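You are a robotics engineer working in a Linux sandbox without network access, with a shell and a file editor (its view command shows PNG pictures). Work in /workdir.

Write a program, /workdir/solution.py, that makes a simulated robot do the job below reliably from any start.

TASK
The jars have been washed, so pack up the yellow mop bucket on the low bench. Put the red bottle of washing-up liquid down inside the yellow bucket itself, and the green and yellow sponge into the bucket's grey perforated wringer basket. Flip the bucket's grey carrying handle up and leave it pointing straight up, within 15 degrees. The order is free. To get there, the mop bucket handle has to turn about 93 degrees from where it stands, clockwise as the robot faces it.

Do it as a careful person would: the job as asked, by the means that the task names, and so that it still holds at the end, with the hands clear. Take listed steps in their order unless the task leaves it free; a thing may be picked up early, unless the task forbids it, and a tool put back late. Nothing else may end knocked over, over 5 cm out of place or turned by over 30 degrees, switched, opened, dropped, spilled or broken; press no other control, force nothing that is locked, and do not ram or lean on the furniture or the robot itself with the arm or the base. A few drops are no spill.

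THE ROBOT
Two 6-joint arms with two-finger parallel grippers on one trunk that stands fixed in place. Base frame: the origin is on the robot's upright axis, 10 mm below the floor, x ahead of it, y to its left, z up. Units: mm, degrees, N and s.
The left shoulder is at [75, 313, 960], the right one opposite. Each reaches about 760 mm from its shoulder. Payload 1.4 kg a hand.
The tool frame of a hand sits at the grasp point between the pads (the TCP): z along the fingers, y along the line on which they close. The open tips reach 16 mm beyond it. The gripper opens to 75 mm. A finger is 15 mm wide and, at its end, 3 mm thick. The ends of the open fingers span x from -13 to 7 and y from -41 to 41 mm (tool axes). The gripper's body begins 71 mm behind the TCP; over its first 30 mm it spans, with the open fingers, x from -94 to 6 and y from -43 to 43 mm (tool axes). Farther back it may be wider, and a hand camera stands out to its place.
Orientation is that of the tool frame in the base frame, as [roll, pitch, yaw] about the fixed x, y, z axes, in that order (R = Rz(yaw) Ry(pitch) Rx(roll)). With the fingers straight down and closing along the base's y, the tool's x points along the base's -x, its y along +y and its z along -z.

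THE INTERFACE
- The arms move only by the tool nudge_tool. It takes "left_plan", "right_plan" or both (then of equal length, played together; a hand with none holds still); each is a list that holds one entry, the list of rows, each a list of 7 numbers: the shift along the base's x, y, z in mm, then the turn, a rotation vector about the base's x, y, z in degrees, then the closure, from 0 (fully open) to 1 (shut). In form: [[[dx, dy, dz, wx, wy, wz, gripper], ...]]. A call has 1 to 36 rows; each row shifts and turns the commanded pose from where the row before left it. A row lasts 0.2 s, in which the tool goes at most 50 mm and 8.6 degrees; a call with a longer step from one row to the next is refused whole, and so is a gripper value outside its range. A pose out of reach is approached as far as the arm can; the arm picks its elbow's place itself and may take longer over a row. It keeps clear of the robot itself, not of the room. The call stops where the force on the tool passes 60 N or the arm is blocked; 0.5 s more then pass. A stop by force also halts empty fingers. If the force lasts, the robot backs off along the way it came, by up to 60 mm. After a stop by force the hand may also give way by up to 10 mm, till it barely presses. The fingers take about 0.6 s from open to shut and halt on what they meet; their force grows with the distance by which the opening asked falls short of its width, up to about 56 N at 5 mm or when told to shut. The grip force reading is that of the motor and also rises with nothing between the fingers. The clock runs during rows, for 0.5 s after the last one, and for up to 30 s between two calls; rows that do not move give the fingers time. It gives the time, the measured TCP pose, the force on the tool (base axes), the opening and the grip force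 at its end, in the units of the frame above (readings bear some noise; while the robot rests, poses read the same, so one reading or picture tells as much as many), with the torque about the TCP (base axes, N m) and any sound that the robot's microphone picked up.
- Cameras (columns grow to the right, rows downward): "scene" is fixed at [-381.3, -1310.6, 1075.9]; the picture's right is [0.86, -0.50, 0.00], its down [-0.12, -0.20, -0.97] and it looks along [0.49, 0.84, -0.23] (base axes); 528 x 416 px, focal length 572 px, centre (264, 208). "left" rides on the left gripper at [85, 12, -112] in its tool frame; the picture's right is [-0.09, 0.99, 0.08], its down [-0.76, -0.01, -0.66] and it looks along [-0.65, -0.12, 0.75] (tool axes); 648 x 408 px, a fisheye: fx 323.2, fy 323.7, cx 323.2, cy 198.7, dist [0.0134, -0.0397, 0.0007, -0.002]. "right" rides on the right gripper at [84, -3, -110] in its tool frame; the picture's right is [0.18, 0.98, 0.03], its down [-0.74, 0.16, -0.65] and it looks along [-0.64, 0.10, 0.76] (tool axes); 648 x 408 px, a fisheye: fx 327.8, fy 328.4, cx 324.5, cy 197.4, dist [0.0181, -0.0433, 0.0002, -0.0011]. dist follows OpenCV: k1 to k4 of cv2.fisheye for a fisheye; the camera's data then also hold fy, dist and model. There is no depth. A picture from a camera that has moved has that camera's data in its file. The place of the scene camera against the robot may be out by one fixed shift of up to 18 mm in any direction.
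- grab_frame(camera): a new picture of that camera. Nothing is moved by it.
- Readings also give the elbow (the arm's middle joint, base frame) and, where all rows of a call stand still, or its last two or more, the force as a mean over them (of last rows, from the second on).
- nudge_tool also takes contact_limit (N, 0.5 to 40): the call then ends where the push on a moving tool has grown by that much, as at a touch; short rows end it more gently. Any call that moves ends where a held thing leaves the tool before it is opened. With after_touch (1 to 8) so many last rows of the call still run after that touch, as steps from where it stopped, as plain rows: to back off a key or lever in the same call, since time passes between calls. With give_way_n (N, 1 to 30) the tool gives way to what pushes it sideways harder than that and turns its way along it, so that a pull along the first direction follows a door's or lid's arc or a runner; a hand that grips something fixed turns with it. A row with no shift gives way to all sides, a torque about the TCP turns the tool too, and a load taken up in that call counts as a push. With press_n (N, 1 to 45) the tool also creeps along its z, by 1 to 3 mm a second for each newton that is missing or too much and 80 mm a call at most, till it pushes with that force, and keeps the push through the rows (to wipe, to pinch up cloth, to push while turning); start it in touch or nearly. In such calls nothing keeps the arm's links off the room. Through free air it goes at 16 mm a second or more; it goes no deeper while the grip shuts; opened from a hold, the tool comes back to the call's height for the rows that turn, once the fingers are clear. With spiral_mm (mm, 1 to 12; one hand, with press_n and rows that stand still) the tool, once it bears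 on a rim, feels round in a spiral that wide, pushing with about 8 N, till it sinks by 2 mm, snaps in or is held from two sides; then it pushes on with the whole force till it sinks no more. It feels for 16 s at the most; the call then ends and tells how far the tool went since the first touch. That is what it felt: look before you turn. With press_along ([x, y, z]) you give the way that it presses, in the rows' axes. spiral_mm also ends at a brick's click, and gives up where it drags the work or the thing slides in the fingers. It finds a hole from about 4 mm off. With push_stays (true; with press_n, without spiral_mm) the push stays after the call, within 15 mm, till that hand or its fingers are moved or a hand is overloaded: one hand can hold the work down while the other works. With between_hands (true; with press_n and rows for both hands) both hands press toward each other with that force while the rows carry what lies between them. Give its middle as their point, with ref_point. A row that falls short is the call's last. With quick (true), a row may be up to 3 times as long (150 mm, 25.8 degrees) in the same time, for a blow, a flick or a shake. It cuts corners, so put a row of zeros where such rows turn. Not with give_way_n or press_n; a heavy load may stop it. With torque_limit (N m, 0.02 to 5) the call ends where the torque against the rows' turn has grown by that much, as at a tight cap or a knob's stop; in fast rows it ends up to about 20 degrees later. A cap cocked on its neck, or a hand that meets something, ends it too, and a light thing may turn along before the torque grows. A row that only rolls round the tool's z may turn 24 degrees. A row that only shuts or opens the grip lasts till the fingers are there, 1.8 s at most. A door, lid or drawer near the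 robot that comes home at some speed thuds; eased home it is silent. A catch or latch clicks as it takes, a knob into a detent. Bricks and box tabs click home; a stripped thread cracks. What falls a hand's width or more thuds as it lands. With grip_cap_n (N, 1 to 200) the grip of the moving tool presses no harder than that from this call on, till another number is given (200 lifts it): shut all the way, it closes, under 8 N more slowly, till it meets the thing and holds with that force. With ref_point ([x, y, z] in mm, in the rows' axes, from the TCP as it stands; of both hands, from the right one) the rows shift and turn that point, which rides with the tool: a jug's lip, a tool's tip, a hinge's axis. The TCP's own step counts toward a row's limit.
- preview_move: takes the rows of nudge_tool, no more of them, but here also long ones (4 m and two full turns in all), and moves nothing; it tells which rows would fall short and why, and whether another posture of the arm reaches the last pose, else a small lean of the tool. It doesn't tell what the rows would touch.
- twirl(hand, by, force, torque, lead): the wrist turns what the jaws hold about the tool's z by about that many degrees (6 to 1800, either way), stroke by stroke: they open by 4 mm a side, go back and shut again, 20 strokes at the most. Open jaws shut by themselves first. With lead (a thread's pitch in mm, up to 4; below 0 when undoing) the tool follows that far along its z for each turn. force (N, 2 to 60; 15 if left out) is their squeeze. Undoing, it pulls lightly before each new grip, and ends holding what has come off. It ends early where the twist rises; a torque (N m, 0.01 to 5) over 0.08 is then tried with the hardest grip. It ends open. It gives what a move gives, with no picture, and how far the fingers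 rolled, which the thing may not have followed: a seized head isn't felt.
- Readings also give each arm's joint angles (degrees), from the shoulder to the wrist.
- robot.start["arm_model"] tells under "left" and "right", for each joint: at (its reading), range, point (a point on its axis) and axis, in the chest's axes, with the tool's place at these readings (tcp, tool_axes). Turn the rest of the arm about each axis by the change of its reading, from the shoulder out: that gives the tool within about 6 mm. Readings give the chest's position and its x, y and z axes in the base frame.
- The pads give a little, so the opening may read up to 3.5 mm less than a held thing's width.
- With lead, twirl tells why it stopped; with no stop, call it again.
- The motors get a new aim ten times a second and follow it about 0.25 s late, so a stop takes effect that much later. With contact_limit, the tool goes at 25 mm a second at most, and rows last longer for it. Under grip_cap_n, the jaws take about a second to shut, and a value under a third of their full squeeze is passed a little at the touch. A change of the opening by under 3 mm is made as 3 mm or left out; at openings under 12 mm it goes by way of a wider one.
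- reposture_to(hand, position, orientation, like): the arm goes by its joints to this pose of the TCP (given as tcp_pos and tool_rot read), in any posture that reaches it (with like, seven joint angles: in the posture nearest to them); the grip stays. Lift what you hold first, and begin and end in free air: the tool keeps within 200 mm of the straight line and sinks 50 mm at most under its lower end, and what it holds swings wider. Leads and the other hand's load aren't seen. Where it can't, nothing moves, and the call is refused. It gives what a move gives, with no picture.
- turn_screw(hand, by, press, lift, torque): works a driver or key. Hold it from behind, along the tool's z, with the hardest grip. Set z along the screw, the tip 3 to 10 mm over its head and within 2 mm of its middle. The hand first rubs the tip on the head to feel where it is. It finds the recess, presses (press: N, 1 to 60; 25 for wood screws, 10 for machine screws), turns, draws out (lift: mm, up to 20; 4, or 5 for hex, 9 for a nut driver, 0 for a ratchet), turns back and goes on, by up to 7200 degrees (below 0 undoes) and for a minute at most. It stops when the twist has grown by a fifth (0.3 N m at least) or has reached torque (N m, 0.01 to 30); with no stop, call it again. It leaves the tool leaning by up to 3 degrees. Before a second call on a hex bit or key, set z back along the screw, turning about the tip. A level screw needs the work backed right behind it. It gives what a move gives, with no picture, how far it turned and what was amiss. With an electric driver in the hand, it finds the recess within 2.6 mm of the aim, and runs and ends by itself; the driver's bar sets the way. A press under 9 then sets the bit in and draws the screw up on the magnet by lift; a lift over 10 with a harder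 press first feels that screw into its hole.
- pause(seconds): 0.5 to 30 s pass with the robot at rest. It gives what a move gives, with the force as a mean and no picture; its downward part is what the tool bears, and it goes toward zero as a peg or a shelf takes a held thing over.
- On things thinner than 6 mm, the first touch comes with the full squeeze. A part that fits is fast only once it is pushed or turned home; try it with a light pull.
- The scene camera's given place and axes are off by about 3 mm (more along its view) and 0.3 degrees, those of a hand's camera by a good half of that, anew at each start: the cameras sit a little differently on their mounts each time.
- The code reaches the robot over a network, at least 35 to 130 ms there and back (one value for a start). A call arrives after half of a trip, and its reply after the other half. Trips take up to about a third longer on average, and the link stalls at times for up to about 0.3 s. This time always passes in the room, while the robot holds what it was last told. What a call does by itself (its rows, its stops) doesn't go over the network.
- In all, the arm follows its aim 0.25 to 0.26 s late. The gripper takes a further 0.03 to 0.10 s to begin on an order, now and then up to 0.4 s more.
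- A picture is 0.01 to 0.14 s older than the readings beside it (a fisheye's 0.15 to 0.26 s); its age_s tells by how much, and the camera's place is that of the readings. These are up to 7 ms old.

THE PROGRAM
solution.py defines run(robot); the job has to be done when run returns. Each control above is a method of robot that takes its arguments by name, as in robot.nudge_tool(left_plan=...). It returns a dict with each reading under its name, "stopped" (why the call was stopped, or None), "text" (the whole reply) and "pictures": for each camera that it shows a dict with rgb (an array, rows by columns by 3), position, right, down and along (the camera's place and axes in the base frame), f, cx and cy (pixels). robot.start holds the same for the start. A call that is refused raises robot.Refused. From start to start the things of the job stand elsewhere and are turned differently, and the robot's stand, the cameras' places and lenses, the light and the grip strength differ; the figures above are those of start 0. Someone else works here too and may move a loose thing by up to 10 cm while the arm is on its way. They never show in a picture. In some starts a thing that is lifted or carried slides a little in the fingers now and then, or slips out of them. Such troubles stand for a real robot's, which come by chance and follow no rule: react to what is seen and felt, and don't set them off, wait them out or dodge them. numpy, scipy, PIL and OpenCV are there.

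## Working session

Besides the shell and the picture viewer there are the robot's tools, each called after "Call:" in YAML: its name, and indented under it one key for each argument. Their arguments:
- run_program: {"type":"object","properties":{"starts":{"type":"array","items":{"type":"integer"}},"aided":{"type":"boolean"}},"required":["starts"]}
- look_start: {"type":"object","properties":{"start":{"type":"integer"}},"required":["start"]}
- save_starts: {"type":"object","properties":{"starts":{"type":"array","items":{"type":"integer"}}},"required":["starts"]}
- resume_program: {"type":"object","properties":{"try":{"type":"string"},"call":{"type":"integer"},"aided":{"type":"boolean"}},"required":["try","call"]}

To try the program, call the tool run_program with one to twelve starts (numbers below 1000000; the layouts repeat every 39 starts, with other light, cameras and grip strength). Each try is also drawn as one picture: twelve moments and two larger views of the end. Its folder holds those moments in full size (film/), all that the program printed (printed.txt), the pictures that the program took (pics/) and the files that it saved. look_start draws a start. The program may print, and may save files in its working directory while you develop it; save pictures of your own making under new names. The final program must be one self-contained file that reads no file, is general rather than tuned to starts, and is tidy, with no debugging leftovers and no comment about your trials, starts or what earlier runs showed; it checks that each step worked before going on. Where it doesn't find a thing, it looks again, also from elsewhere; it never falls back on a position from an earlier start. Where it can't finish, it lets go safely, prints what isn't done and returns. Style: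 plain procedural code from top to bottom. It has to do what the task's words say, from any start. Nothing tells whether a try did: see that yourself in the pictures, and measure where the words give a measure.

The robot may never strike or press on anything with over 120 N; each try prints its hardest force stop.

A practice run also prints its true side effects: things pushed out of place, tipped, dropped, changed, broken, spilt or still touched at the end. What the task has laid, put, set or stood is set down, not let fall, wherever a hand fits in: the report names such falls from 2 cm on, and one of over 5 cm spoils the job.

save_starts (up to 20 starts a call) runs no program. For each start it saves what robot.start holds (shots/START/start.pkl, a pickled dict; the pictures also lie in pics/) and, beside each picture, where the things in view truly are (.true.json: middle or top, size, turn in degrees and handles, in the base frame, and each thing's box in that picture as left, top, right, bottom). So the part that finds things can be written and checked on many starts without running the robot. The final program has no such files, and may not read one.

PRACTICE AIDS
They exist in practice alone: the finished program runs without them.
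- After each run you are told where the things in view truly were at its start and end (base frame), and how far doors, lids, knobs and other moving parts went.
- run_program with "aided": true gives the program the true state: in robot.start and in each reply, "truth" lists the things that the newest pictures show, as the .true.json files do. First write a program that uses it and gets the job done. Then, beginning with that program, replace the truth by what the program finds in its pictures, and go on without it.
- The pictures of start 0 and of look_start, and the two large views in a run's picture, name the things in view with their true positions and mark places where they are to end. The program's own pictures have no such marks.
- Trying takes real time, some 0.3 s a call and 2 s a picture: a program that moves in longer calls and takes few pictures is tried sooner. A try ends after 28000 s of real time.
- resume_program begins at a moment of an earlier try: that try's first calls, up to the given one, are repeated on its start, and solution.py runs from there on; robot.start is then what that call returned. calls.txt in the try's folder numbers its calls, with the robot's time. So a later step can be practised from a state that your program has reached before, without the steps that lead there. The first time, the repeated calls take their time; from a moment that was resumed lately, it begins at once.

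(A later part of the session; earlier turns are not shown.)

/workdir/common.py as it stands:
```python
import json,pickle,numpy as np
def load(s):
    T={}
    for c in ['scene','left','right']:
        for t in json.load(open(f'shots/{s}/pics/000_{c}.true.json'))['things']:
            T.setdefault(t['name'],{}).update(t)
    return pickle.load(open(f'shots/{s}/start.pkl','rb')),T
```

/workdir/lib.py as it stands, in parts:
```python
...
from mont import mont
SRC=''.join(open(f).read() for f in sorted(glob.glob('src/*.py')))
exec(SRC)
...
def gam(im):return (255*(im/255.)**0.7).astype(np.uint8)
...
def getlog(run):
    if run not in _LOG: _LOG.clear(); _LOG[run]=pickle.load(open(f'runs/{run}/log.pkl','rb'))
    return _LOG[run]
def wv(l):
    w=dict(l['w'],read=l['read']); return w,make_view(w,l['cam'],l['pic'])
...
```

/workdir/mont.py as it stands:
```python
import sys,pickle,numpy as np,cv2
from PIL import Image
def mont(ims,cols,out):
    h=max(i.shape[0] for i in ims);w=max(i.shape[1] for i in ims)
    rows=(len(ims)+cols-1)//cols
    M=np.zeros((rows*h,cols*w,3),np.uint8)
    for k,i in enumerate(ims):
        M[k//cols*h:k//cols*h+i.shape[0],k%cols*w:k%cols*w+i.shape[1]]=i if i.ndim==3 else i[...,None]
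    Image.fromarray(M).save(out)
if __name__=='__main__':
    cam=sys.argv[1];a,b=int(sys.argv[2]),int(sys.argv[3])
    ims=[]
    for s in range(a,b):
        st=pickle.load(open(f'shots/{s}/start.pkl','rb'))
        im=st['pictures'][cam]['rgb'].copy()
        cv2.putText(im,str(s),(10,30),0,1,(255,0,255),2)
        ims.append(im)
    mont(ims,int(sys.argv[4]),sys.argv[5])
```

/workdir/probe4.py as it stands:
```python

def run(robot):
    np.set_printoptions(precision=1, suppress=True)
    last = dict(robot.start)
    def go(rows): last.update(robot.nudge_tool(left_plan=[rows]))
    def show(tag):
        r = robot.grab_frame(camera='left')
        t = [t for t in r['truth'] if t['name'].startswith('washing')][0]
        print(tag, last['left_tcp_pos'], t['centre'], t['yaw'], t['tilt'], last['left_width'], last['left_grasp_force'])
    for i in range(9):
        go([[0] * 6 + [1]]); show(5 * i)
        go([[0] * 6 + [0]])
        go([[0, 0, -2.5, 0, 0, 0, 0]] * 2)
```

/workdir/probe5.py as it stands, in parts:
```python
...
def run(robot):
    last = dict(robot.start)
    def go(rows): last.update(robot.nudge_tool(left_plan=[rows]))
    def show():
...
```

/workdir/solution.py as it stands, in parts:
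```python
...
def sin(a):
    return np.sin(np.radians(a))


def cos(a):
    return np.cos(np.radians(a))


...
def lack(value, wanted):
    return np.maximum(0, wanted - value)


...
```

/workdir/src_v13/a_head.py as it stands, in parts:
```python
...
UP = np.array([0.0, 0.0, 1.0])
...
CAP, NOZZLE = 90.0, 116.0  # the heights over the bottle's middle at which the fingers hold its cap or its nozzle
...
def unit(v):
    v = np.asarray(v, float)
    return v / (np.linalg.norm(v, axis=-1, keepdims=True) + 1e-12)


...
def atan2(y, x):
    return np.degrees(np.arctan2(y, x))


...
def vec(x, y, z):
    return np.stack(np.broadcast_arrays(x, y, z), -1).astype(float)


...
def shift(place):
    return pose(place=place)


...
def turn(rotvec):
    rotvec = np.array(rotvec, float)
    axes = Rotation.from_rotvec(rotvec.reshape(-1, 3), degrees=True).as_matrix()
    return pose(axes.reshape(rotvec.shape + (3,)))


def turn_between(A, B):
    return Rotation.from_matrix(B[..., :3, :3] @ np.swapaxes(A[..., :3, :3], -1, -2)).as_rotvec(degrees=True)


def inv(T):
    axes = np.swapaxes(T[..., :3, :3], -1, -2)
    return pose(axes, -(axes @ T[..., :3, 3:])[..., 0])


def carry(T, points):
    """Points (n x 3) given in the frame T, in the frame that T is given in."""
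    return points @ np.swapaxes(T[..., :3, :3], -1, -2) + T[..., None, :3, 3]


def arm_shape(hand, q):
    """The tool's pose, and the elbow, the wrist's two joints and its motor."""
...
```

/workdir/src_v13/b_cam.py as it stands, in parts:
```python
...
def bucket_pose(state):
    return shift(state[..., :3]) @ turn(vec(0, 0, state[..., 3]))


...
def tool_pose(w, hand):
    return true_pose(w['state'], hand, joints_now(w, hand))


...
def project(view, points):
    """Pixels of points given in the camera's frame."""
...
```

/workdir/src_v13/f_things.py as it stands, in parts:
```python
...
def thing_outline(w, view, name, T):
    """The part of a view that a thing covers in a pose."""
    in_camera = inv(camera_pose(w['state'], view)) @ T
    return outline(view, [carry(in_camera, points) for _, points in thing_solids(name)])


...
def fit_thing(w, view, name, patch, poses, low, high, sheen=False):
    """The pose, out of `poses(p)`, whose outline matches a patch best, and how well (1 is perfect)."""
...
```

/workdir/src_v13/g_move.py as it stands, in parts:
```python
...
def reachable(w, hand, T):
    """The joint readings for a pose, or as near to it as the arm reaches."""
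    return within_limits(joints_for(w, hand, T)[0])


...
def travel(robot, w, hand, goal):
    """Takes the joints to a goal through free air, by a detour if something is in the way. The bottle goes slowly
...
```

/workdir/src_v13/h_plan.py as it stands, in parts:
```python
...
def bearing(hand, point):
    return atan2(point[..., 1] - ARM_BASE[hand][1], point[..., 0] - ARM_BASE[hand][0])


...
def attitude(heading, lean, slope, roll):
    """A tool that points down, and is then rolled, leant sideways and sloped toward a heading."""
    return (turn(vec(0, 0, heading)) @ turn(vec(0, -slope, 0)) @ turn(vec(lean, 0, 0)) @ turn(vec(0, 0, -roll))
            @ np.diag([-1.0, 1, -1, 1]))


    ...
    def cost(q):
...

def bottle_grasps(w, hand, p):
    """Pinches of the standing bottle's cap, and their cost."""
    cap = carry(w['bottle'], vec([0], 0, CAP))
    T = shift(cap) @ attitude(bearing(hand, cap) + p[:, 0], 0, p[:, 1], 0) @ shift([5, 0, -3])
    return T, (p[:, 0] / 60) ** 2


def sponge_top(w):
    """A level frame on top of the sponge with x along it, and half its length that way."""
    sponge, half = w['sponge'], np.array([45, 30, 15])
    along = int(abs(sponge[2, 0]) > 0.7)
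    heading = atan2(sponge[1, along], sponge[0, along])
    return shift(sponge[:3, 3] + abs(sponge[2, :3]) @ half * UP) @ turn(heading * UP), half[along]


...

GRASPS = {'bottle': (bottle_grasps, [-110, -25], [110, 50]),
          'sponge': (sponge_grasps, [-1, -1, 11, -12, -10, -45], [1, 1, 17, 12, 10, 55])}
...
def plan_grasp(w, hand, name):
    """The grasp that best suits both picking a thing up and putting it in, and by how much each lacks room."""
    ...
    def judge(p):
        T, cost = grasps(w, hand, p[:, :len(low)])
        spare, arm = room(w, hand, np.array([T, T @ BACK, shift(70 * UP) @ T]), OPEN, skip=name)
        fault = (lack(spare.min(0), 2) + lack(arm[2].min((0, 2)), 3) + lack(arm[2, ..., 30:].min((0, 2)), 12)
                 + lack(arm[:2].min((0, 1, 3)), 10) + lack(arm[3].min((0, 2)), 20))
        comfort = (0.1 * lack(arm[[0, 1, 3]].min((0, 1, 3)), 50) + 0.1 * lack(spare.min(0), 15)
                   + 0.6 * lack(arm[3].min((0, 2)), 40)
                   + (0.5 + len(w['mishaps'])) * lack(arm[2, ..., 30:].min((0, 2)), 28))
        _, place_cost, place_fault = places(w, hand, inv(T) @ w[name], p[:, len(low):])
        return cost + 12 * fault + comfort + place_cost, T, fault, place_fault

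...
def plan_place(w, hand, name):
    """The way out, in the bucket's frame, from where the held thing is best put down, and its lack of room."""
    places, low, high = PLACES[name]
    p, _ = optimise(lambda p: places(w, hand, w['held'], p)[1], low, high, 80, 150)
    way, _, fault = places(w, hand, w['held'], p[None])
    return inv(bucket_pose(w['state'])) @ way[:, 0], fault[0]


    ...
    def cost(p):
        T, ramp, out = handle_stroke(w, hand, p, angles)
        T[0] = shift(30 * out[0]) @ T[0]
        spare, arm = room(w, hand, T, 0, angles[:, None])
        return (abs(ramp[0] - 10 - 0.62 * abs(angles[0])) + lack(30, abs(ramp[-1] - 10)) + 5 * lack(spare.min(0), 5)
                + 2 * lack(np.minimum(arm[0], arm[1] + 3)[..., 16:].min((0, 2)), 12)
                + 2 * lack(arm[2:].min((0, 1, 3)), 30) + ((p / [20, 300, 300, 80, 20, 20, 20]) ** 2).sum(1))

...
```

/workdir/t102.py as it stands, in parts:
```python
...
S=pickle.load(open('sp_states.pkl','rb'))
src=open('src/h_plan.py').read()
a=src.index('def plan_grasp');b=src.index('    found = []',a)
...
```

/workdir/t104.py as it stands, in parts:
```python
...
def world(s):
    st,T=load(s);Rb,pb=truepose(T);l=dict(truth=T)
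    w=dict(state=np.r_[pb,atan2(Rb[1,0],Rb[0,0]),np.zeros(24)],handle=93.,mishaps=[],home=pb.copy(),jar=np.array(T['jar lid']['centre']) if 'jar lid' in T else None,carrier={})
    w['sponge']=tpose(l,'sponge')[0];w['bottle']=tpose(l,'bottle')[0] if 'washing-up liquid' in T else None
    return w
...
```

View /workdir/v_cmp.png

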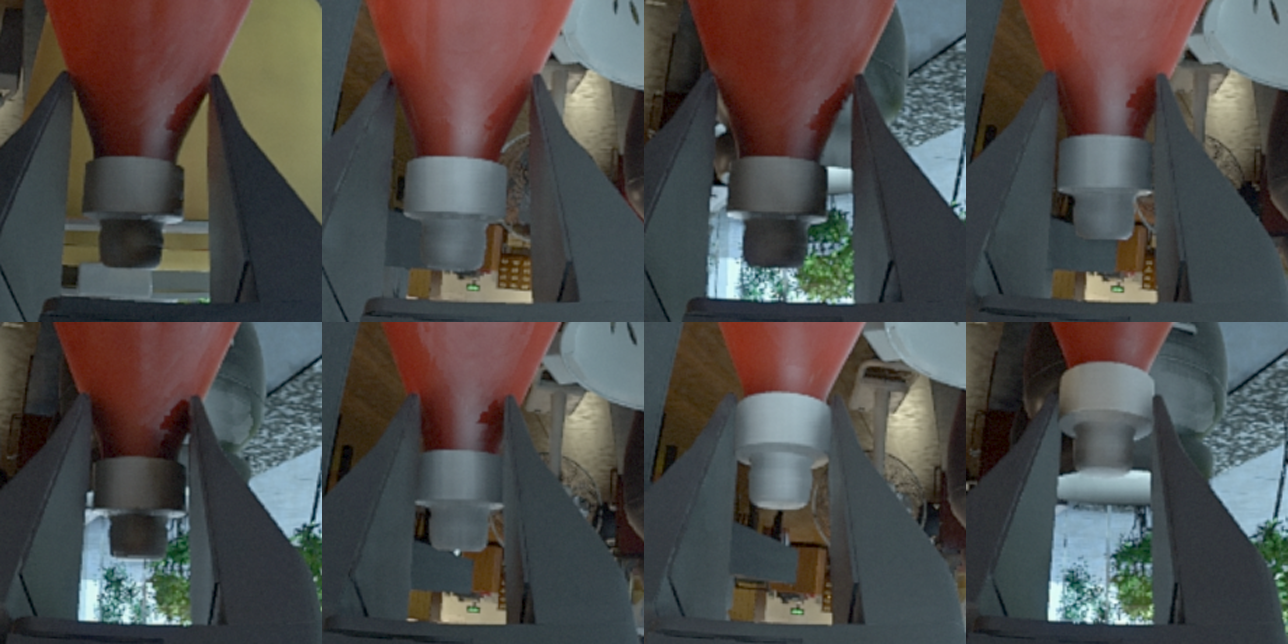

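```bash
cd /workdir && export OMP_NUM_THREADS=1 OPENBLAS_NUM_THREADS=1 && cat > t_cap3.py <<'E'
from lib import *
def fitheld(w,v):
    tool=tool_pose(w,v['camera']);H=w['held'];cap=carry(H,vec([0],0,CAP))[0]
    cov=thing_outline(w,v,'bottle',tool@H)*v['free']
    def poses(p): return tool@shift(cap+vec(p[:,0],p[:,4],p[:,1]))@turn(vec(0,p[:,2],0))@shift(-cap)@H@turn(p[:,3:4]*UP)
    T,m=fit_thing(w,v,'bottle',np.argwhere(cov)[:,::-1],poses,[-25,-25,-12,-10,-8],[25,25,12,10,8])
    return carry(inv(tool)@T,vec([0],0,CAP))[0],m
ims=[]
for run in '036_start81 048_start2052 050_start3908 058_start7813 060_start7839 062_start7838 062_start7844 070_start7865 070_start7872 070_start7874 069_start7872 062_start7826'.split():
    L=getlog(run)
    I=[i for i,l in enumerate(L) if l.get('w') and l['w'].get('holding')==(l['cam'],'bottle')]
    a,b=L[I[0]-1],L[I[min(2,len(I)-1)] if run[-4:] in('7826','7838') else I[0]]
    H=b['w']['held'];pair=[]
    for l in (a,b):
        w,v=wv(l);c=project(v,carry(inv(v['mount']),vec([0],0,0)))[0].astype(int)
        im=cv2.resize(gam(v['rgb'])[c[1]-75:c[1]+55,c[0]-53:c[0]+53],None,fx=2,fy=2,interpolation=cv2.INTER_CUBIC)
        cv2.putText(im,f"{run[9:]} s{atan2(-H[0,2],-H[2,2]):.0f} w{l['read'][l['cam']+'_width']}",(4,250),0,.5,(255,0,255),1);pair.append(im)
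    ims.append(np.hstack(pair))
cv2.imwrite('v_cmp.png',np.vstack([np.hstack(ims[i:i+3]) for i in range(0,12,3)])[...,::-1])
E
python3 t_cap3.py
```

```text
(no output)
```

View /workdir/v_cmp.png

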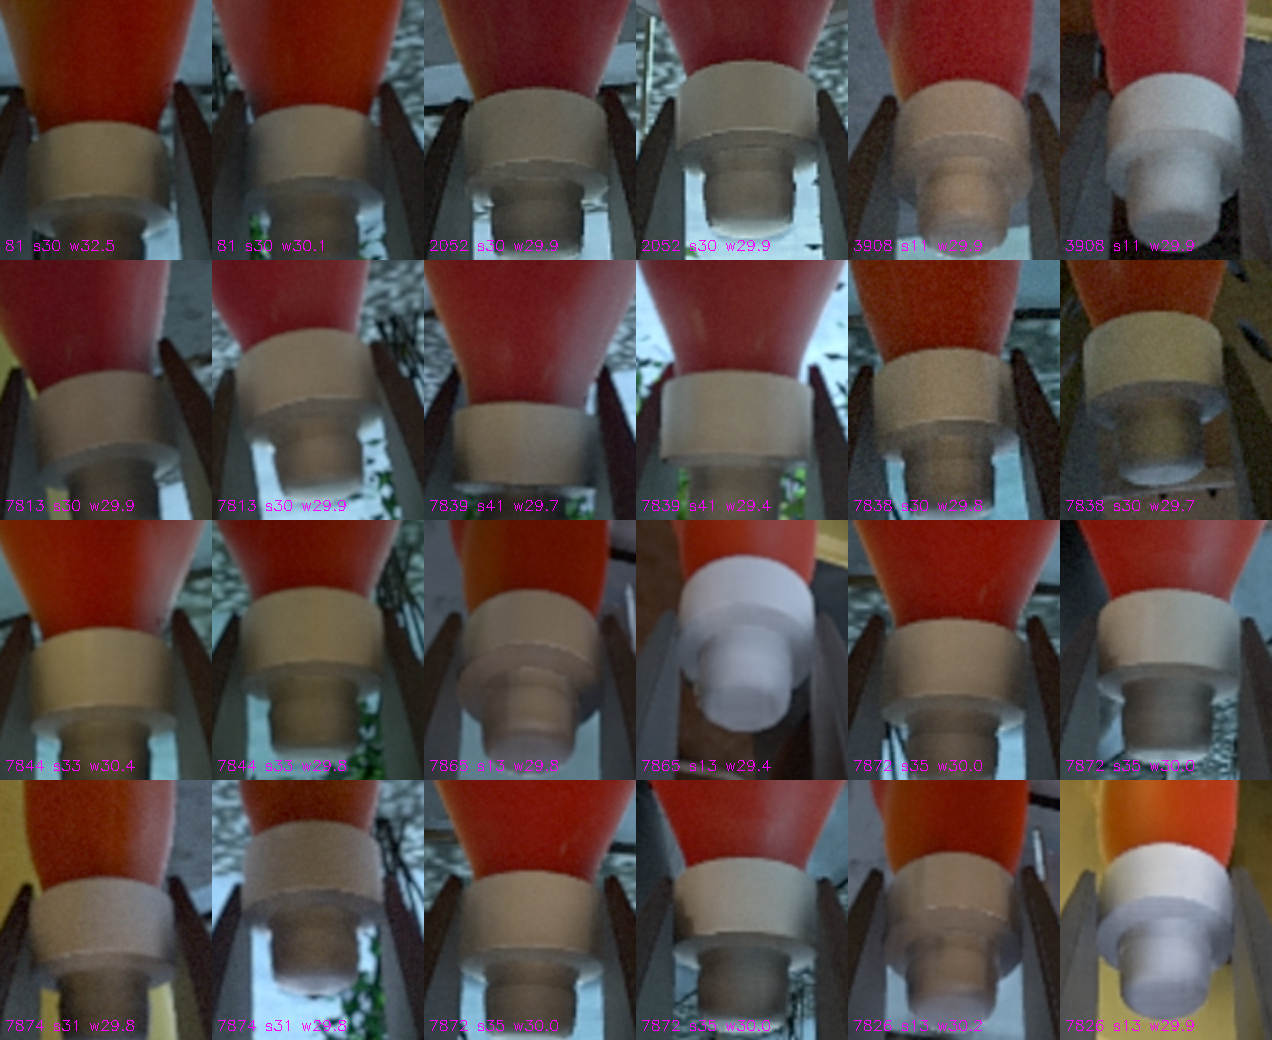

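```bash
cd /workdir && export OMP_NUM_THREADS=1 OPENBLAS_NUM_THREADS=1 && grep -l plan_grasp t*.py | xargs ls -t | head -5; cat $(grep -l plan_grasp t*.py | xargs ls -t | head -1); grep -h "refit bottle" runs/0[4-7]*/full.txt | sed 's/.*dyaw //; s/ tilt.*//' | tr -d - | sort -n | uniq -c | awk '{printf "%s:%s ",$2,$1}'; python3 - <<'E'
import pickle,numpy as np
for run in '070_start7874 070_start7865 062_start7826 050_start3908 062_start7838 058_start7813'.split():
    C=pickle.load(open(f'runs/{run}/calls.pkl','rb'))
    for i,(n,kw,r) in enumerate(C):
        if n=='nudge_tool' and 28<r['left_width']<33:
            t=[x for x in r.get('truth') or [] if x['name'].startswith('washing')]
            print(run,'close is call',i+1,r['left_tool_rot'],t and t[0]['yaw']);break
E
```

```text
t105.py
t104.py
t102.py
t96.py
t80.py
from t104 import *
def one(s):
    w=world(s);h='left'
    if w['bottle'] is None: return f'{s} no bottle'
    f=sum(plan_grasp(w,h,'bottle')[1:]);out=f'{s} f{f:.0f}'
    if f<2: return ''
    b=bearing(h,w['state'][:3]);a=(w['state'][3]-b+90)%180-90
    out+=f' ang {a:.0f}'
    if abs(a)<35: return out
    for hd in (b+a,b+np.clip(a,-35,35)):
        out+=' |';wy=-vec(cos(hd),sin(hd),0)
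        for dist in(30,50,80,115):
            g=sum(plan_grasp(dict(w,state=w['state']+np.r_[dist*wy,np.zeros(25)]),h,'bottle')[1:]);out+=f' {dist}:{g:.1f}'
            if g<1: break
    return out
if __name__=='__main__':
    for r in Pool(2).imap(one,range(39)):
        if r: print(r,flush=True)
0:32 1:72 2:32 3:42 4:24 5:8 7:2 8:4 9:2 11:2 29:2 64:1 69:1 76:1 80:1 86:1 070_start7874 close is call 31 [177.5, 30.1, 125.2] -55.0
070_start7865 close is call 110 [176.7, 13.7, -159.6] 7.0
062_start7826 close is call 163 [176.5, 13.1, -164.7] 7.0
050_start3908 close is call 54 [-180.0, 14.4, 163.2] -34.0
062_start7838 close is call 139 [-179.4, 33.5, -176.5] 26.0
058_start7813 close is call 32 [-177.2, 33.6, 135.0] 115.0
```

```bash
cd /workdir && cat t104.py; sed -i 's/range(9)/range(11)/; s/5 \* i/3 * i/; s/-2.5/-1.5/' probe4.py; cat src/a_head.py probe4.py > solution.py
```

```text
from lib import *
from multiprocessing import Pool
def world(s):
    st,T=load(s);Rb,pb=truepose(T);l=dict(truth=T)
    w=dict(state=np.r_[pb,atan2(Rb[1,0],Rb[0,0]),np.zeros(24)],handle=93.,mishaps=[],home=pb.copy(),jar=np.array(T['jar lid']['centre']) if 'jar lid' in T else None,carrier={})
    w['sponge']=tpose(l,'sponge')[0];w['bottle']=tpose(l,'bottle')[0] if 'washing-up liquid' in T else None
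    return w
def one(s):
    try:w=world(s)
    except Exception as e: return f'{s} {e!r}'
    h='right';d=span(h,w['sponge'][:3,3])
    if d>445: w['sponge']=shift(np.ceil((d-445)/55)*55*unit((ARM_BASE[h]-w['sponge'][:3,3])*[1,1,0]))@w['sponge']
    f=sum(plan_grasp(w,h,'sponge')[1:]);out=f'{s} f{f:.0f}'
    if f<2: return ''
    L=bucket_pose(w['state'])[:3,0];to=unit((ARM_BASE[h]-w['state'][:3])*[1,1,0]);way=np.sign(to@L)*L
    out+=f' ang {np.degrees(np.arccos(way@to)):.0f}'
    for wy in (way,unit(way+to)):
        out+=' |'
        for dist in(50,80,115):
            g=sum(plan_grasp(dict(w,state=w['state']+np.r_[dist*wy,np.zeros(25)]),h,'sponge')[1:]);out+=f' {dist}:{g:.1f}'
            if g<1: break
        out+=f" drag {min(plan_drag(w,x,dist*wy)[0] for x in SIDE):.0f}"
    return out
if __name__=='__main__':
    for r in Pool(2).imap(one,range(39)):
        if r: print(r,flush=True)
```

Call:
resume_program:
  try: "070_start7874"
  call: 30
  aided: true

```text
start 7874: the program ran to its end; ended at 130 s after 44 calls; force stops 0; side effects: none; picture: runs/086_start7874/film.png
truly, at the start (base frame, mm): washing-up liquid middle [478.0, 335.0, 499.0], turned -55.0 degrees; mop bucket top [554.0, -18.0, 391.0], turned 89.0 degrees; sponge middle [447.0, -293.0, 403.0]; mop bucket top [556.0, 137.0, 544.0], turned 89.0 degrees; mop bucket handle middle [648.0, 71.0, 628.0], turned to 93.0 degrees (shut 93.0, open -93.0)
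truly, at the end (base frame, mm): washing-up liquid middle [479.0, 335.0, 499.0], turned -55.0 degrees; sponge middle [447.0, -293.0, 403.0]; mop bucket top [556.0, 137.0, 544.0], turned 89.0 degrees; mop bucket handle middle [648.0, 71.0, 628.0], turned to 93.0 degrees (shut 93.0, open -93.0); mop bucket middle [555.0, 72.0, 532.0], turned 89.0 degrees; jar lid middle [587.0, -606.0, 804.0], turned -131.0 degrees
truly, parts that move: mop bucket handle turns from 93 (shut) to -93 (open) degrees: 93 at the start, 93 to 93 on the way, 93 at the end
0 [481.1, 333.3, 586.8] [478.0, 335.0, 499.0] -55.0 0 29.8 56.5
3 [482.6, 333.1, 583.3] [479.0, 335.0, 499.0] -55.0 0 29.8 56.6
6 [480.7, 333.2, 580.2] [478.0, 335.0, 499.0] -55.0 0 29.8 56.9
9 [481.5, 333.1, 578.0] [478.0, 335.0, 499.0] -55.0 0 30.1 57.5
12 [481.5, 333.3, 574.6] [479.0, 335.0, 499.0] -55.0 0 31.3 57.3
15 [481.8, 333.6, 572.3] [479.0, 335.0, 499.0] -55.0 0 32.2 56.7
18 [481.3, 333.3, 569.0] [479.0, 335.0, 499.0] -55.0 0 33.5 56.8
21 [481.3, 333.5, 565.9] [479.0, 335.0, 499.0] -56.0 0 35.0 56.9
24 [482.8, 333.4, 562.7] [479.0, 336.0, 499.0] -55.0 0 36.0 56.8
27 [480.8, 333.1, 559.5] [478.0, 335.0, 499.0] -55.0 0 37.5 56.3
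30 [479.5, 332.9, 556.4] [478.0, 335.0, 499.0] -55.0 1 38.4 56.8
```

```bash
cd /workdir && cat > mkprobe.py <<'E'
import pickle,numpy as np,sys
run,close,dx,dz,n=sys.argv[1],int(sys.argv[2]),float(sys.argv[3]),float(sys.argv[4]),int(sys.argv[5])
C=[c for c in pickle.load(open(f'runs/{run}/calls.pkl','rb'))[close:close+14] if c[0]=='nudge_tool']
rows=[np.round(c[1]['left_plan'][0],3).tolist() for c in C]
k=[len(r) for r in rows].index(36)
rows=sum(rows[:k+2],[])
open('solution.py','w').write(open('src/a_head.py').read()+'''
ROWS=%r
DX,DZ,N=%r,%r,%r
def run(robot):
    np.set_printoptions(precision=0, suppress=True)
    last = dict(robot.start)
    def go(rows):
        for i in range(0,len(rows),36): last.update(robot.nudge_tool(left_plan=[rows[i:i+36]]))
    def where():
        t=[t for t in robot.grab_frame(camera='left')['truth'] if t['name'].startswith('washing')][0]
        return np.array(t['centre']),t['tilt']
    def back(rows): return [[-x for x in r[:6]] + [1] for r in rows[::-1]]
    R = Rotation.from_euler('xyz', last['left_tool_rot'], degrees=True).as_matrix()
    go([[*(R @ [DX, 0, DZ] / 3), 0, 0, 0, 0]] * 3)
    p0=where()[0]
    for i in range(N):
        go([[0] * 6 + [1]]); w0=last['left_width']
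        go(ROWS[:14]); a=where()[0]-last['left_tcp_pos']
        go(ROWS[14:]); go(back(ROWS[14:])); b,t=where(); b=b-last['left_tcp_pos']
        print(f"{w0}>{last['left_width']} {b-a} t{t};".replace('. ',' ').replace('.]',']'), end=' ')
        if last['left_width'] < 5: return
        up=a[2]-b[2]
        go([[0,0,up,0,0,0,1]]+back(ROWS[:14])); go([[0]*7]); go([[0,0,-up,0,0,0,0]])
        p,t=where()
        if t>20: return
        go([[*(p-p0),0,0,0,0]]); p0=p
'''%(rows,dx,dz,n))
E
python3 mkprobe.py 070_start7874 31 0 0 10
```

```text
(no output)
```

Call:
resume_program:
  try: "070_start7874"
  call: 30
  aided: true

```text
start 7874: the program ran to its end; ended at 274 s after 61 calls; force stops 0; side effects: washing up liquid on the floor; picture: runs/087_start7874/film.png
truly, at the start (base frame, mm): washing-up liquid middle [478.0, 335.0, 499.0], turned -55.0 degrees; mop bucket top [554.0, -18.0, 391.0], turned 89.0 degrees; sponge middle [447.0, -293.0, 403.0]; mop bucket top [556.0, 137.0, 544.0], turned 89.0 degrees; mop bucket handle middle [648.0, 71.0, 628.0], turned to 93.0 degrees (shut 93.0, open -93.0)
truly, at the end (base frame, mm): washing-up liquid middle [220.0, 246.0, 29.0], turned 33.0 degrees; sponge middle [447.0, -293.0, 403.0]; mop bucket top [556.0, 137.0, 544.0], turned 89.0 degrees; mop bucket handle middle [648.0, 71.0, 628.0], turned to 93.0 degrees (shut 93.0, open -93.0); mop bucket middle [555.0, 72.0, 532.0], turned 89.0 degrees; jar lid middle [587.0, -606.0, 804.0], turned -131.0 degrees
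truly, parts that move: mop bucket handle turns from 93 (shut) to -93 (open) degrees: 93 at the start, 93 to 93 on the way, 93 at the end
29.8>29.8 [-2 -0 -8] t1; 30.1>29.4 [-3  1 -2] t2; 31.0>30.1 [-3 -2 -4] t0; 30.1>29.8 [ -3   0 -10] t0;
```

```bash
cd /workdir && python3 mkprobe.py 070_start7874 31 7 17 10
```

```text
(no output)
```

Call:
resume_program:
  try: "070_start7874"
  call: 30
  aided: true

```text
start 7874: the program ran to its end; ended at 319 s after 76 calls; force stops 0; side effects: washing up liquid on the floor; picture: runs/088_start7874/film.png
truly, at the start (base frame, mm): washing-up liquid middle [478.0, 335.0, 499.0], turned -55.0 degrees; mop bucket top [554.0, -18.0, 391.0], turned 89.0 degrees; sponge middle [447.0, -293.0, 403.0]; mop bucket top [556.0, 137.0, 544.0], turned 89.0 degrees; mop bucket handle middle [648.0, 71.0, 628.0], turned to 93.0 degrees (shut 93.0, open -93.0)
truly, at the end (base frame, mm): washing-up liquid middle [232.0, 416.0, 29.0], turned 91.0 degrees; sponge middle [447.0, -293.0, 403.0]; mop bucket top [556.0, 137.0, 544.0], turned 89.0 degrees; mop bucket handle middle [648.0, 71.0, 628.0], turned to 93.0 degrees (shut 93.0, open -93.0); mop bucket middle [555.0, 72.0, 532.0], turned 89.0 degrees; jar lid middle [587.0, -606.0, 804.0], turned -131.0 degrees
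truly, parts that move: mop bucket handle turns from 93 (shut) to -93 (open) degrees: 93 at the start, 93 to 93 on the way, 93 at the end
33.2>27.6 [-6  5 -6] t3; 36.6>36.6 [-1 -1  0] t4; 37.5>35.6 [-4  1 -4] t1; 34.4>31.3 [-3  1 -5] t2; 35.0>27.0 [ -9   6 -13] t4;
```

```bash
cd /workdir && cat > probe6.py <<'E'

def run(robot):
    last = dict(robot.start)
    def go(rows): last.update(robot.nudge_tool(left_plan=[rows]))
    def where():
        return np.array([t for t in last['truth'] if t['name'].startswith('washing')][0]['centre'])
    last.update(robot.grab_frame(camera='left'))
    R = Rotation.from_euler('xyz', last['left_tool_rot'], degrees=True).as_matrix()
    U = unit(R[:, 0] * [1, 1, 0])
    go([[0] * 6 + [1]]); r0 = where() - last['left_tcp_pos']; go([[0] * 7])
    print('slope', last['left_tool_rot'][1])
    for u, d in [(0, 0), (0, 6), (0, 10), (0, 14), (0, 18), (0, 22), (0, 26), (-5, 26), (-5, 22), (-5, 18), (-5, 14), (-5, 0), (-9, 0), (-12, 0), (-15, 0), (-18, 0), (-21, 0)]:
        for _ in range(2):
            go([[*(where() - last['left_tcp_pos'] - r0 - u * U + d * UP), 0, 0, 0, 0]])
        r = where() - last['left_tcp_pos'] - r0
        go([[0] * 6 + [1]])
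        print(f"u{r @ U:.0f} d{-r[2]:.0f}: {last['left_width']};", end=' ')
        go([[0] * 7])
E
cat src/a_head.py probe6.py > solution.py
```

```text
(no output)
```

Call:
resume_program:
  try: "074_start7903"
  call: 28
  aided: true

```text
start 7903: the program ran to its end; ended at 160 s after 71 calls; force stops 0; side effects: none; picture: runs/089_start7903/film.png
truly, at the start (base frame, mm): washing-up liquid middle [399.0, 415.0, 497.0], turned 13.0 degrees; mop bucket top [622.0, 156.0, 388.0], turned -165.0 degrees; sponge middle [508.0, -142.0, 401.0]; mop bucket top [472.0, 115.0, 541.0], turned -165.0 degrees; mop bucket handle middle [510.0, 222.0, 626.0], turned to 93.0 degrees (shut 93.0, open -93.0)
truly, at the end (base frame, mm): washing-up liquid middle [399.0, 416.0, 497.0], turned 13.0 degrees; sponge middle [508.0, -142.0, 401.0]; mop bucket handle middle [510.0, 222.0, 626.0], turned to 93.0 degrees (shut 93.0, open -93.0); mop bucket middle [535.0, 133.0, 529.0], turned -165.0 degrees; jar lid middle [616.0, -448.0, 801.0], turned -89.0 degrees
truly, parts that move: mop bucket handle turns from 93 (shut) to -93 (open) degrees: 93 at the start, 93 to 93 on the way, 93 at the end
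slope 34.2
u0 d-0: 29.7; u1 d4: 29.7; u1 d10: 29.1; u0 d14: 29.1; u0 d18: 16.8; u-0 d22: 16.5; u0 d27: 16.5; u-5 d28: 0.0; u9 d20: 16.8; u-4 d18: 16.5; u-5 d14: 21.3; u-5 d-0: 29.7; u-10 d-0: 29.7; u-12 d0: 27.3; u-15 d1: 24.9; u-18 d-0: 21.6; u-21 d-0: 0.0;
```

Call:
resume_program:
  try: "070_start7874"
  call: 30
  aided: true

```text
start 7874: the program ran to its end; ended at 161 s after 71 calls; force stops 0; side effects: none; picture: runs/090_start7874/film.png
truly, at the start (base frame, mm): washing-up liquid middle [478.0, 335.0, 499.0], turned -55.0 degrees; mop bucket top [554.0, -18.0, 391.0], turned 89.0 degrees; sponge middle [447.0, -293.0, 403.0]; mop bucket top [556.0, 137.0, 544.0], turned 89.0 degrees; mop bucket handle middle [648.0, 71.0, 628.0], turned to 93.0 degrees (shut 93.0, open -93.0)
truly, at the end (base frame, mm): washing-up liquid middle [475.0, 334.0, 499.0], turned -58.0 degrees; sponge middle [447.0, -293.0, 403.0]; mop bucket top [556.0, 137.0, 544.0], turned 89.0 degrees; mop bucket handle middle [648.0, 71.0, 628.0], turned to 93.0 degrees (shut 93.0, open -93.0); mop bucket middle [555.0, 72.0, 532.0], turned 89.0 degrees; jar lid middle [587.0, -606.0, 804.0], turned -131.0 degrees
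truly, parts that move: mop bucket handle turns from 93 (shut) to -93 (open) degrees: 93 at the start, 93 to 93 on the way, 93 at the end
slope 30.1
u0 d0: 29.8; u-2 d2: 29.8; u1 d11: 29.8; u0 d14: 29.4; u-0 d18: 29.4; u0 d22: 16.4; u-0 d26: 16.4; u-5 d26: 16.4; u-2 d27: 16.4; u-6 d17: 29.4; u-5 d14: 29.4; u-3 d2: 29.8; u-10 d-2: 29.8; u-13 d-2: 29.8; u-16 d-3: 29.8; u-19 d1: 28.2; u-21 d1: 27.6;
```

Call:
resume_program:
  try: "050_start3908"
  call: 53
  aided: true

```text
refused: try: one of 079_start7903, 080_start7903, 081_start7903, 082_start7903, 083_start7903, 084_start7903, 085_start7903, 086_start7874, 087_start7874, 088_start7874, 089_start7903, 090_start7874
```

```bash
cd /workdir && cat src/*.py > solution.py && export OMP_NUM_THREADS=1 OPENBLAS_NUM_THREADS=1 && cat > t110.py <<'E'
from t104 import *
def one(s):
    w=world(s);h='left'
    if w['bottle'] is None: return f'{s} no bottle'
    T,a,b=plan_grasp(w,h,'bottle');d=0
    if b>2:
        heading = bearing(h, w['state'][:3]);heading += np.clip((w['state'][3] - heading + 90) % 180 - 90, -35, 35)
        way, best = -vec(cos(heading), sin(heading), 0), (min(a+b - 1.5, 9), 0,T,a,b)
        for dist in [30, 50, 70, 90, 115]:
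            if dist < 30 * best[0]:
                r=plan_grasp(dict(w, state=w['state'] + np.r_[dist * way, np.zeros(25)]), h, 'bottle')
                best = min(best, (sum(r[1:]) + dist / 30, dist,*r),key=lambda e:e[0])
        _,d,T,a,b=best
    H=inv(T)@w['bottle'];dep=CAP-carry(inv(H),np.array([[-5,0,3.]]))[0,2]
    hd=(atan2(-T[1,0],-T[0,0])-bearing(h,T[:3,3])+180)%360-180
    return f"{s} d{d} f{a:.1f}/{b:.1f} dep{dep:.0f} hd{hd:.0f} sl{atan2(-H[0,2],-H[2,2]):.0f}"
if __name__=='__main__':
    open(sys.argv[1],'w').write('\n'.join(Pool(2).map(one,range(39)))+'\n')
E
time python3 t110.py o_old.txt
python3 - <<'E'
s=open('src/h_plan.py').read()
old=s[s.index('def bottle_grasps'):s.index('def sponge_top')]
new='''def bottle_grasps(w, hand, p):
    """Pinches of the standing bottle's cap, and their cost. A deep one leaves the cap the most room to slide, and
    the fingertips go deepest along the bottle's flat sides."""
    cap = carry(w['bottle'], vec([0], 0, CAP))
    T = shift(cap) @ attitude(bearing(hand, cap) + p[:, 0], 0, p[:, 1], 0) @ shift([5, 0, -3])
    depth = p[:, 2] * (5 + 7 * (T[:, :3, 1] @ w['bottle'][:3, 1]) ** 2)
    return shift(vec(0, 0, -depth)) @ T, (p[:, 0] / 60) ** 2 + 0.8 * lack(depth, 12)


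'''
s=s.replace(old,new).replace("(bottle_grasps, [-110, -25], [110, 50])","(bottle_grasps, [-110, -25, 0], [110, 50, 1])")
open('src/h_plan.py','w').write(s)
E
python3 t110.py o_new.txt; paste o_old.txt o_new.txt | column -t; ls *.py | grep -v '^t[0-9]' | tr '\n' ' '
```

```text
common.py dev.py dev_drop.py dev_drop2.py dev_lift.py dev_map.py dev_resume.py devlib.py e1.py e10.py e2.py e3.py e4.py e5.py e6.py e7.py e8.py e9.py ed.py f1.py f2.py f3.py f4.py f5.py f6.py f7.py g60.py g61.py kin.py lib.py mkprobe.py mont.py probe.py probe2.py probe3.py probe4.py probe5.py probe6.py show.py solution.py summ.py t_cap.py t_cap2.py t_cap3.py vis0.py x_move.py x_plan.py 
real	1m36.529s
user	2m57.231s
sys	0m3.219s
bash: column: command not found
```

```bash
cd /workdir && paste o_old.txt o_new.txt | sed 's/dep-\?0 //; s/f0.0\/0.0 //g; s/ d0 / /g; s/\t[0-9]*/ |/'; cat dev_drop2.py dev_resume.py
```

```text
0 d115 f0.0/0.3 hd-33 sl38 | d115 f0.0/0.7 dep2 hd-35 sl38
1 d90 hd-36 sl32 | d90 dep8 hd-60 sl29
2 hd-30 sl30 | dep11 hd-75 sl36
3 hd27 sl32 | dep8 hd6 sl29
4 d30 hd40 sl35 | d30 dep6 hd28 sl34
5 d90 hd-38 sl34 | d70 f0.0/0.1 dep10 hd-78 sl29
6 hd-51 sl30 | dep12 hd-36 sl36
7 hd49 sl30 | dep12 hd72 sl8
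8 hd-5 sl30 | dep11 hd-8 sl9
9 hd-0 sl30 | dep11 hd-5 sl9
10 f0.0/1.9 hd-39 sl38 | f0.0/1.5 dep4 hd-38 sl38
11 hd-72 sl29 | dep8 hd63 sl24
12 d30 hd48 sl33 | d30 dep5 hd48 sl32
13 hd-43 sl35 | dep11 hd-50 sl36
14 d50 hd-54 sl34 | d50 dep6 hd-60 sl34
15 hd-10 sl30 | dep11 hd-83 sl29
16 hd-12 sl28 | dep7 hd-26 sl24
17 d50 f0.0/0.1 hd-71 sl35 | d50 dep5 hd-59 sl34
18 hd-3 sl12 | dep11 hd0 sl19
19 hd5 sl30 | dep11 hd-56 sl9
20 hd-70 sl30 | dep12 hd-79 sl28
21 hd6 sl30 | dep12 hd39 sl8
22 hd-0 sl30 | dep11 hd-70 sl9
23 hd3 sl30 | dep11 hd32 sl8
24 hd-0 sl30 | dep12 hd60 sl8
25 hd-92 sl35 | dep6 hd52 sl29
26 hd0 sl12 | dep11 hd10 sl9
27 hd-1 sl30 | dep11 hd-81 sl9
28 hd6 sl12 | dep11 hd-32 sl36
29 d70 hd-63 sl30 | d70 dep2 hd-65 sl29
30 d70 hd-18 sl30 | d70 dep2 hd-19 sl29
31 hd-49 sl30 | dep12 hd-42 sl36
32 hd-29 sl30 | dep11 hd-22 sl28
33 hd-14 sl35 | dep9 hd48 sl12
34 hd-68 sl22 | dep12 hd52 sl25
35 hd-60 sl31 | dep4 hd-64 sl30
36 hd-28 sl35 | dep4 hd-35 sl33
37 hd-15 sl30 | dep11 hd-60 sl36
38 hd0 sl30 | dep11 hd-0 sl28

_put_in=put_in
def put_in(robot,w,hand,name):
    if name==DROP and not _M.get('dropped'):
        _M['dropped']=1;a=95+(w["state"][0]*977)%25
        slide(robot,w,hand,shift(DH*UP)@tool_pose(w,hand))
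        T=tool_pose(w,hand);T=pose((turn(vec(33*cos(a),33*sin(a),0))@T)[:3,:3],T[:3,3])
        slide(robot,w,hand,T);set_grip(robot,w,hand,OPEN);relax(robot,w,hand,0.0);robot.pause(seconds=2)
        raise RuntimeError('test drop')
    _put_in(robot,w,hand,name)
_attempt=attempt
def attempt(robot,w,step,*a):
    if step is raise_handle or (a and isinstance(a[0],str) and a[0]!=DROP): return True
    return _attempt(robot,w,step,*a)

_M['dropped']=1
_run2=run
def run(robot):
    pics={}
    for c in('scene','left','right'):
        r=robot.grab_frame(camera=c);pics[c]=r['pictures'][c];robot.start.update(r)
    robot.start['pictures']=pics
    _run2(robot)
```

```bash
cd /workdir && export OMP_NUM_THREADS=1 OPENBLAS_NUM_THREADS=1 && python3 - <<'E'
s=open('t110.py').read()
s=s.replace("""    return f"{s} d{d}""","""    if d: w['state']=w['state']+np.r_[d*way,np.zeros(25)]
    w.update(held=H,holding=(h,'bottle'),read={'left_width':30,'left_joint angles':[90]*7})
    q=reachable(w,h,shift(40*UP)@T);w[h]=dict(goal=q,aim=arm_shape(h,q)[0],lead=np.zeros(6),trim=np.zeros(6),weight=0)
    rows=[];lib.send=lambda r,w,h,aims:rows.append(len(aims))
    pw,pf=plan_place(w,h,'bottle');P=bucket_pose(w['state'])@pw[-1]
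    try: travel(None,w,h,reachable(w,h,P))
    except RuntimeError: rows=[-1]
    return f"{s} rows{rows[0]} turn{turn_between(T,P)[2]:.0f} d{d}""").replace("from t104 import *","from t104 import *\nimport lib")
open('t110.py','w').write(s)
s=open('lib.py').read().replace("glob.glob('src/*.py')","glob.glob(os.environ.get('SRC','src')+'/*.py')");open('lib.py','w').write(s)
E
SRC=src_v13 python3 t110.py o_old.txt; python3 t110.py o_new.txt
python3 - <<'E'
s=open('src/h_plan.py').read()
s=s.replace("""        _, place_cost, place_fault = places(w, hand, inv(T) @ w[name], p[:, len(low):])
        return cost + 12 * fault + comfort + place_cost, T, fault, place_fault""","""        way, place_cost, place_fault = places(w, hand, inv(T) @ w[name], p[:, len(low):])
        turning = (name == 'bottle') * (turn_between(T, way[0])[:, 2] / 30) ** 2
        return cost + 12 * fault + comfort + place_cost + turning, T, fault, place_fault""")
open('src/h_plan.py','w').write(s)
E
python3 t110.py o_new2.txt; paste o_old.txt o_new.txt o_new2.txt | sed 's/dep-\?0 //; s/f0.0\/0.0 //g; s/ d0 / /g; s/\t[0-9]*/ |/g; s/rows/r/g; s/turn/t/g'
```

```text
0 r104 t13 d115 f0.0/0.3 hd-33 sl38 | r103 t16 d115 f0.0/0.7 dep2 hd-35 sl38 | r109 t15 d115 f0.0/0.5 dep3 hd-35 sl38
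1 r78 t39 d90 hd-36 sl32 | r93 t69 d90 dep8 hd-60 sl29 | r102 t24 d90 dep5 hd-16 sl35
2 r61 t26 hd-30 sl30 | r80 t55 dep11 hd-75 sl36 | r55 t6 dep5 hd-10 sl30
3 r114 t-10 hd27 sl32 | r73 t8 dep8 hd6 sl29 | r77 t6 dep8 hd7 sl29
4 r93 t-63 d30 hd40 sl35 | r96 t-57 d30 dep6 hd28 sl34 | r93 t-47 d30 dep7 hd20 sl33
5 r113 t24 d90 hd-38 sl34 | r134 t62 d70 f0.0/0.1 dep10 hd-78 sl29 | r117 t36 d70 dep6 hd-50 sl33
6 r69 t40 hd-51 sl30 | r60 t39 dep12 hd-36 sl36 | r65 t38 dep12 hd-35 sl36
7 r66 t-46 hd49 sl30 | r77 t-158 dep12 hd72 sl8 | r56 t2 dep11 hd-91 sl9
8 r58 t-2 hd-5 sl30 | r54 t-88 dep11 hd-8 sl9 | r57 t13 dep12 hd-19 sl28
9 r56 t0 hd-0 sl30 | r51 t-85 dep11 hd-5 sl9 | r56 t15 dep12 hd-15 sl28
10 r120 t43 f0.0/1.9 hd-39 sl38 | r89 t38 f0.0/1.5 dep4 hd-38 sl38 | r83 t38 f0.0/1.6 dep5 hd-42 sl37
11 r67 t46 hd-72 sl29 | r66 t-95 dep8 hd63 sl24 | r67 t36 dep5 hd-68 sl27
12 r84 t-62 d30 hd48 sl33 | r95 t-57 d30 dep5 hd48 sl32 | r85 t-51 d30 dep5 hd42 sl31
13 r56 t32 hd-43 sl35 | r57 t40 dep11 hd-50 sl36 | r56 t21 dep10 hd-32 sl37
14 r100 t54 d50 hd-54 sl34 | r104 t60 d50 dep6 hd-60 sl34 | r96 t27 d50 dep5 hd-34 sl35
15 r54 t14 hd-10 sl30 | r72 t86 dep11 hd-83 sl29 | r49 t-5 dep11 hd-82 sl9
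16 r68 t19 hd-12 sl28 | r93 t35 dep7 hd-26 sl24 | r94 t21 dep6 hd-18 sl24
17 r114 t70 d50 f0.0/0.1 hd-71 sl35 | r96 t46 d50 dep5 hd-59 sl34 | r108 t38 d50 dep6 hd-50 sl34
18 r62 t78 hd-3 sl12 | r60 t75 dep11 hd0 sl19 | r50 t10 dep12 hd-26 sl8
19 r56 t-10 hd5 sl30 | r52 t-40 dep11 hd-56 sl9 | r55 t-25 dep11 hd-62 sl10
20 r57 t66 hd-70 sl30 | r62 t75 dep12 hd-79 sl28 | r63 t23 dep10 hd63 sl1
21 r50 t-39 hd6 sl30 | r50 t18 dep12 hd39 sl8 | r50 t23 dep11 hd29 sl9
22 r58 t-9 hd-0 sl30 | r49 t-30 dep11 hd-70 sl9 | r52 t-19 dep11 hd-73 sl10
23 r60 t1 hd3 sl30 | r63 t-117 dep11 hd32 sl8 | r60 t4 dep12 hd0 sl28
24 r60 t14 hd-0 sl30 | r69 t-135 dep12 hd60 sl8 | r61 t-13 dep11 hd27 sl28
25 r130 t91 hd-92 sl35 | r64 t-52 dep6 hd52 sl29 | r63 t-61 dep6 hd62 sl32
26 r67 t-104 hd0 sl12 | r63 t-119 dep11 hd10 sl9 | r50 t-20 dep12 hd0 sl28
27 r71 t-103 hd-1 sl30 | r64 t63 dep11 hd-81 sl9 | r61 t22 dep12 hd-47 sl11
28 r66 t81 hd6 sl12 | r59 t-48 dep11 hd-32 sl36 | r58 t10 dep10 hd-18 sl9
29 r88 t2 d70 hd-63 sl30 | r95 t5 d70 dep2 hd-65 sl29 | r84 t6 d70 dep2 hd-65 sl29
30 r59 t-43 d70 hd-18 sl30 | r62 t-40 d70 dep2 hd-19 sl29 | r71 t-12 d70 dep2 hd-47 sl29
31 r58 t56 hd-49 sl30 | r55 t35 dep12 hd-42 sl36 | r55 t21 dep9 hd-14 sl29
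32 r63 t24 hd-29 sl30 | r60 t18 dep11 hd-22 sl28 | r52 t7 dep12 hd-26 sl36
33 r69 t-68 hd-14 sl35 | r54 t-54 dep9 hd48 sl12 | r51 t-17 dep10 hd-69 sl37
34 r79 t47 hd-68 sl22 | r74 t-68 dep12 hd52 sl25 | r75 t-23 dep7 hd9 sl26
35 r86 t58 hd-60 sl31 | r82 t61 dep4 hd-64 sl30 | r77 t-9 dep4 hd5 sl30
36 r89 t49 hd-28 sl35 | r79 t60 dep4 hd-35 sl33 | r80 t53 dep3 hd-30 sl34
37 r74 t-69 hd-15 sl30 | r57 t-12 dep11 hd-60 sl36 | r59 t-9 dep11 hd-63 sl36
38 r60 t6 hd0 sl30 | r61 t6 dep11 hd-0 sl28 | r59 t6 dep11 hd-0 sl28
```

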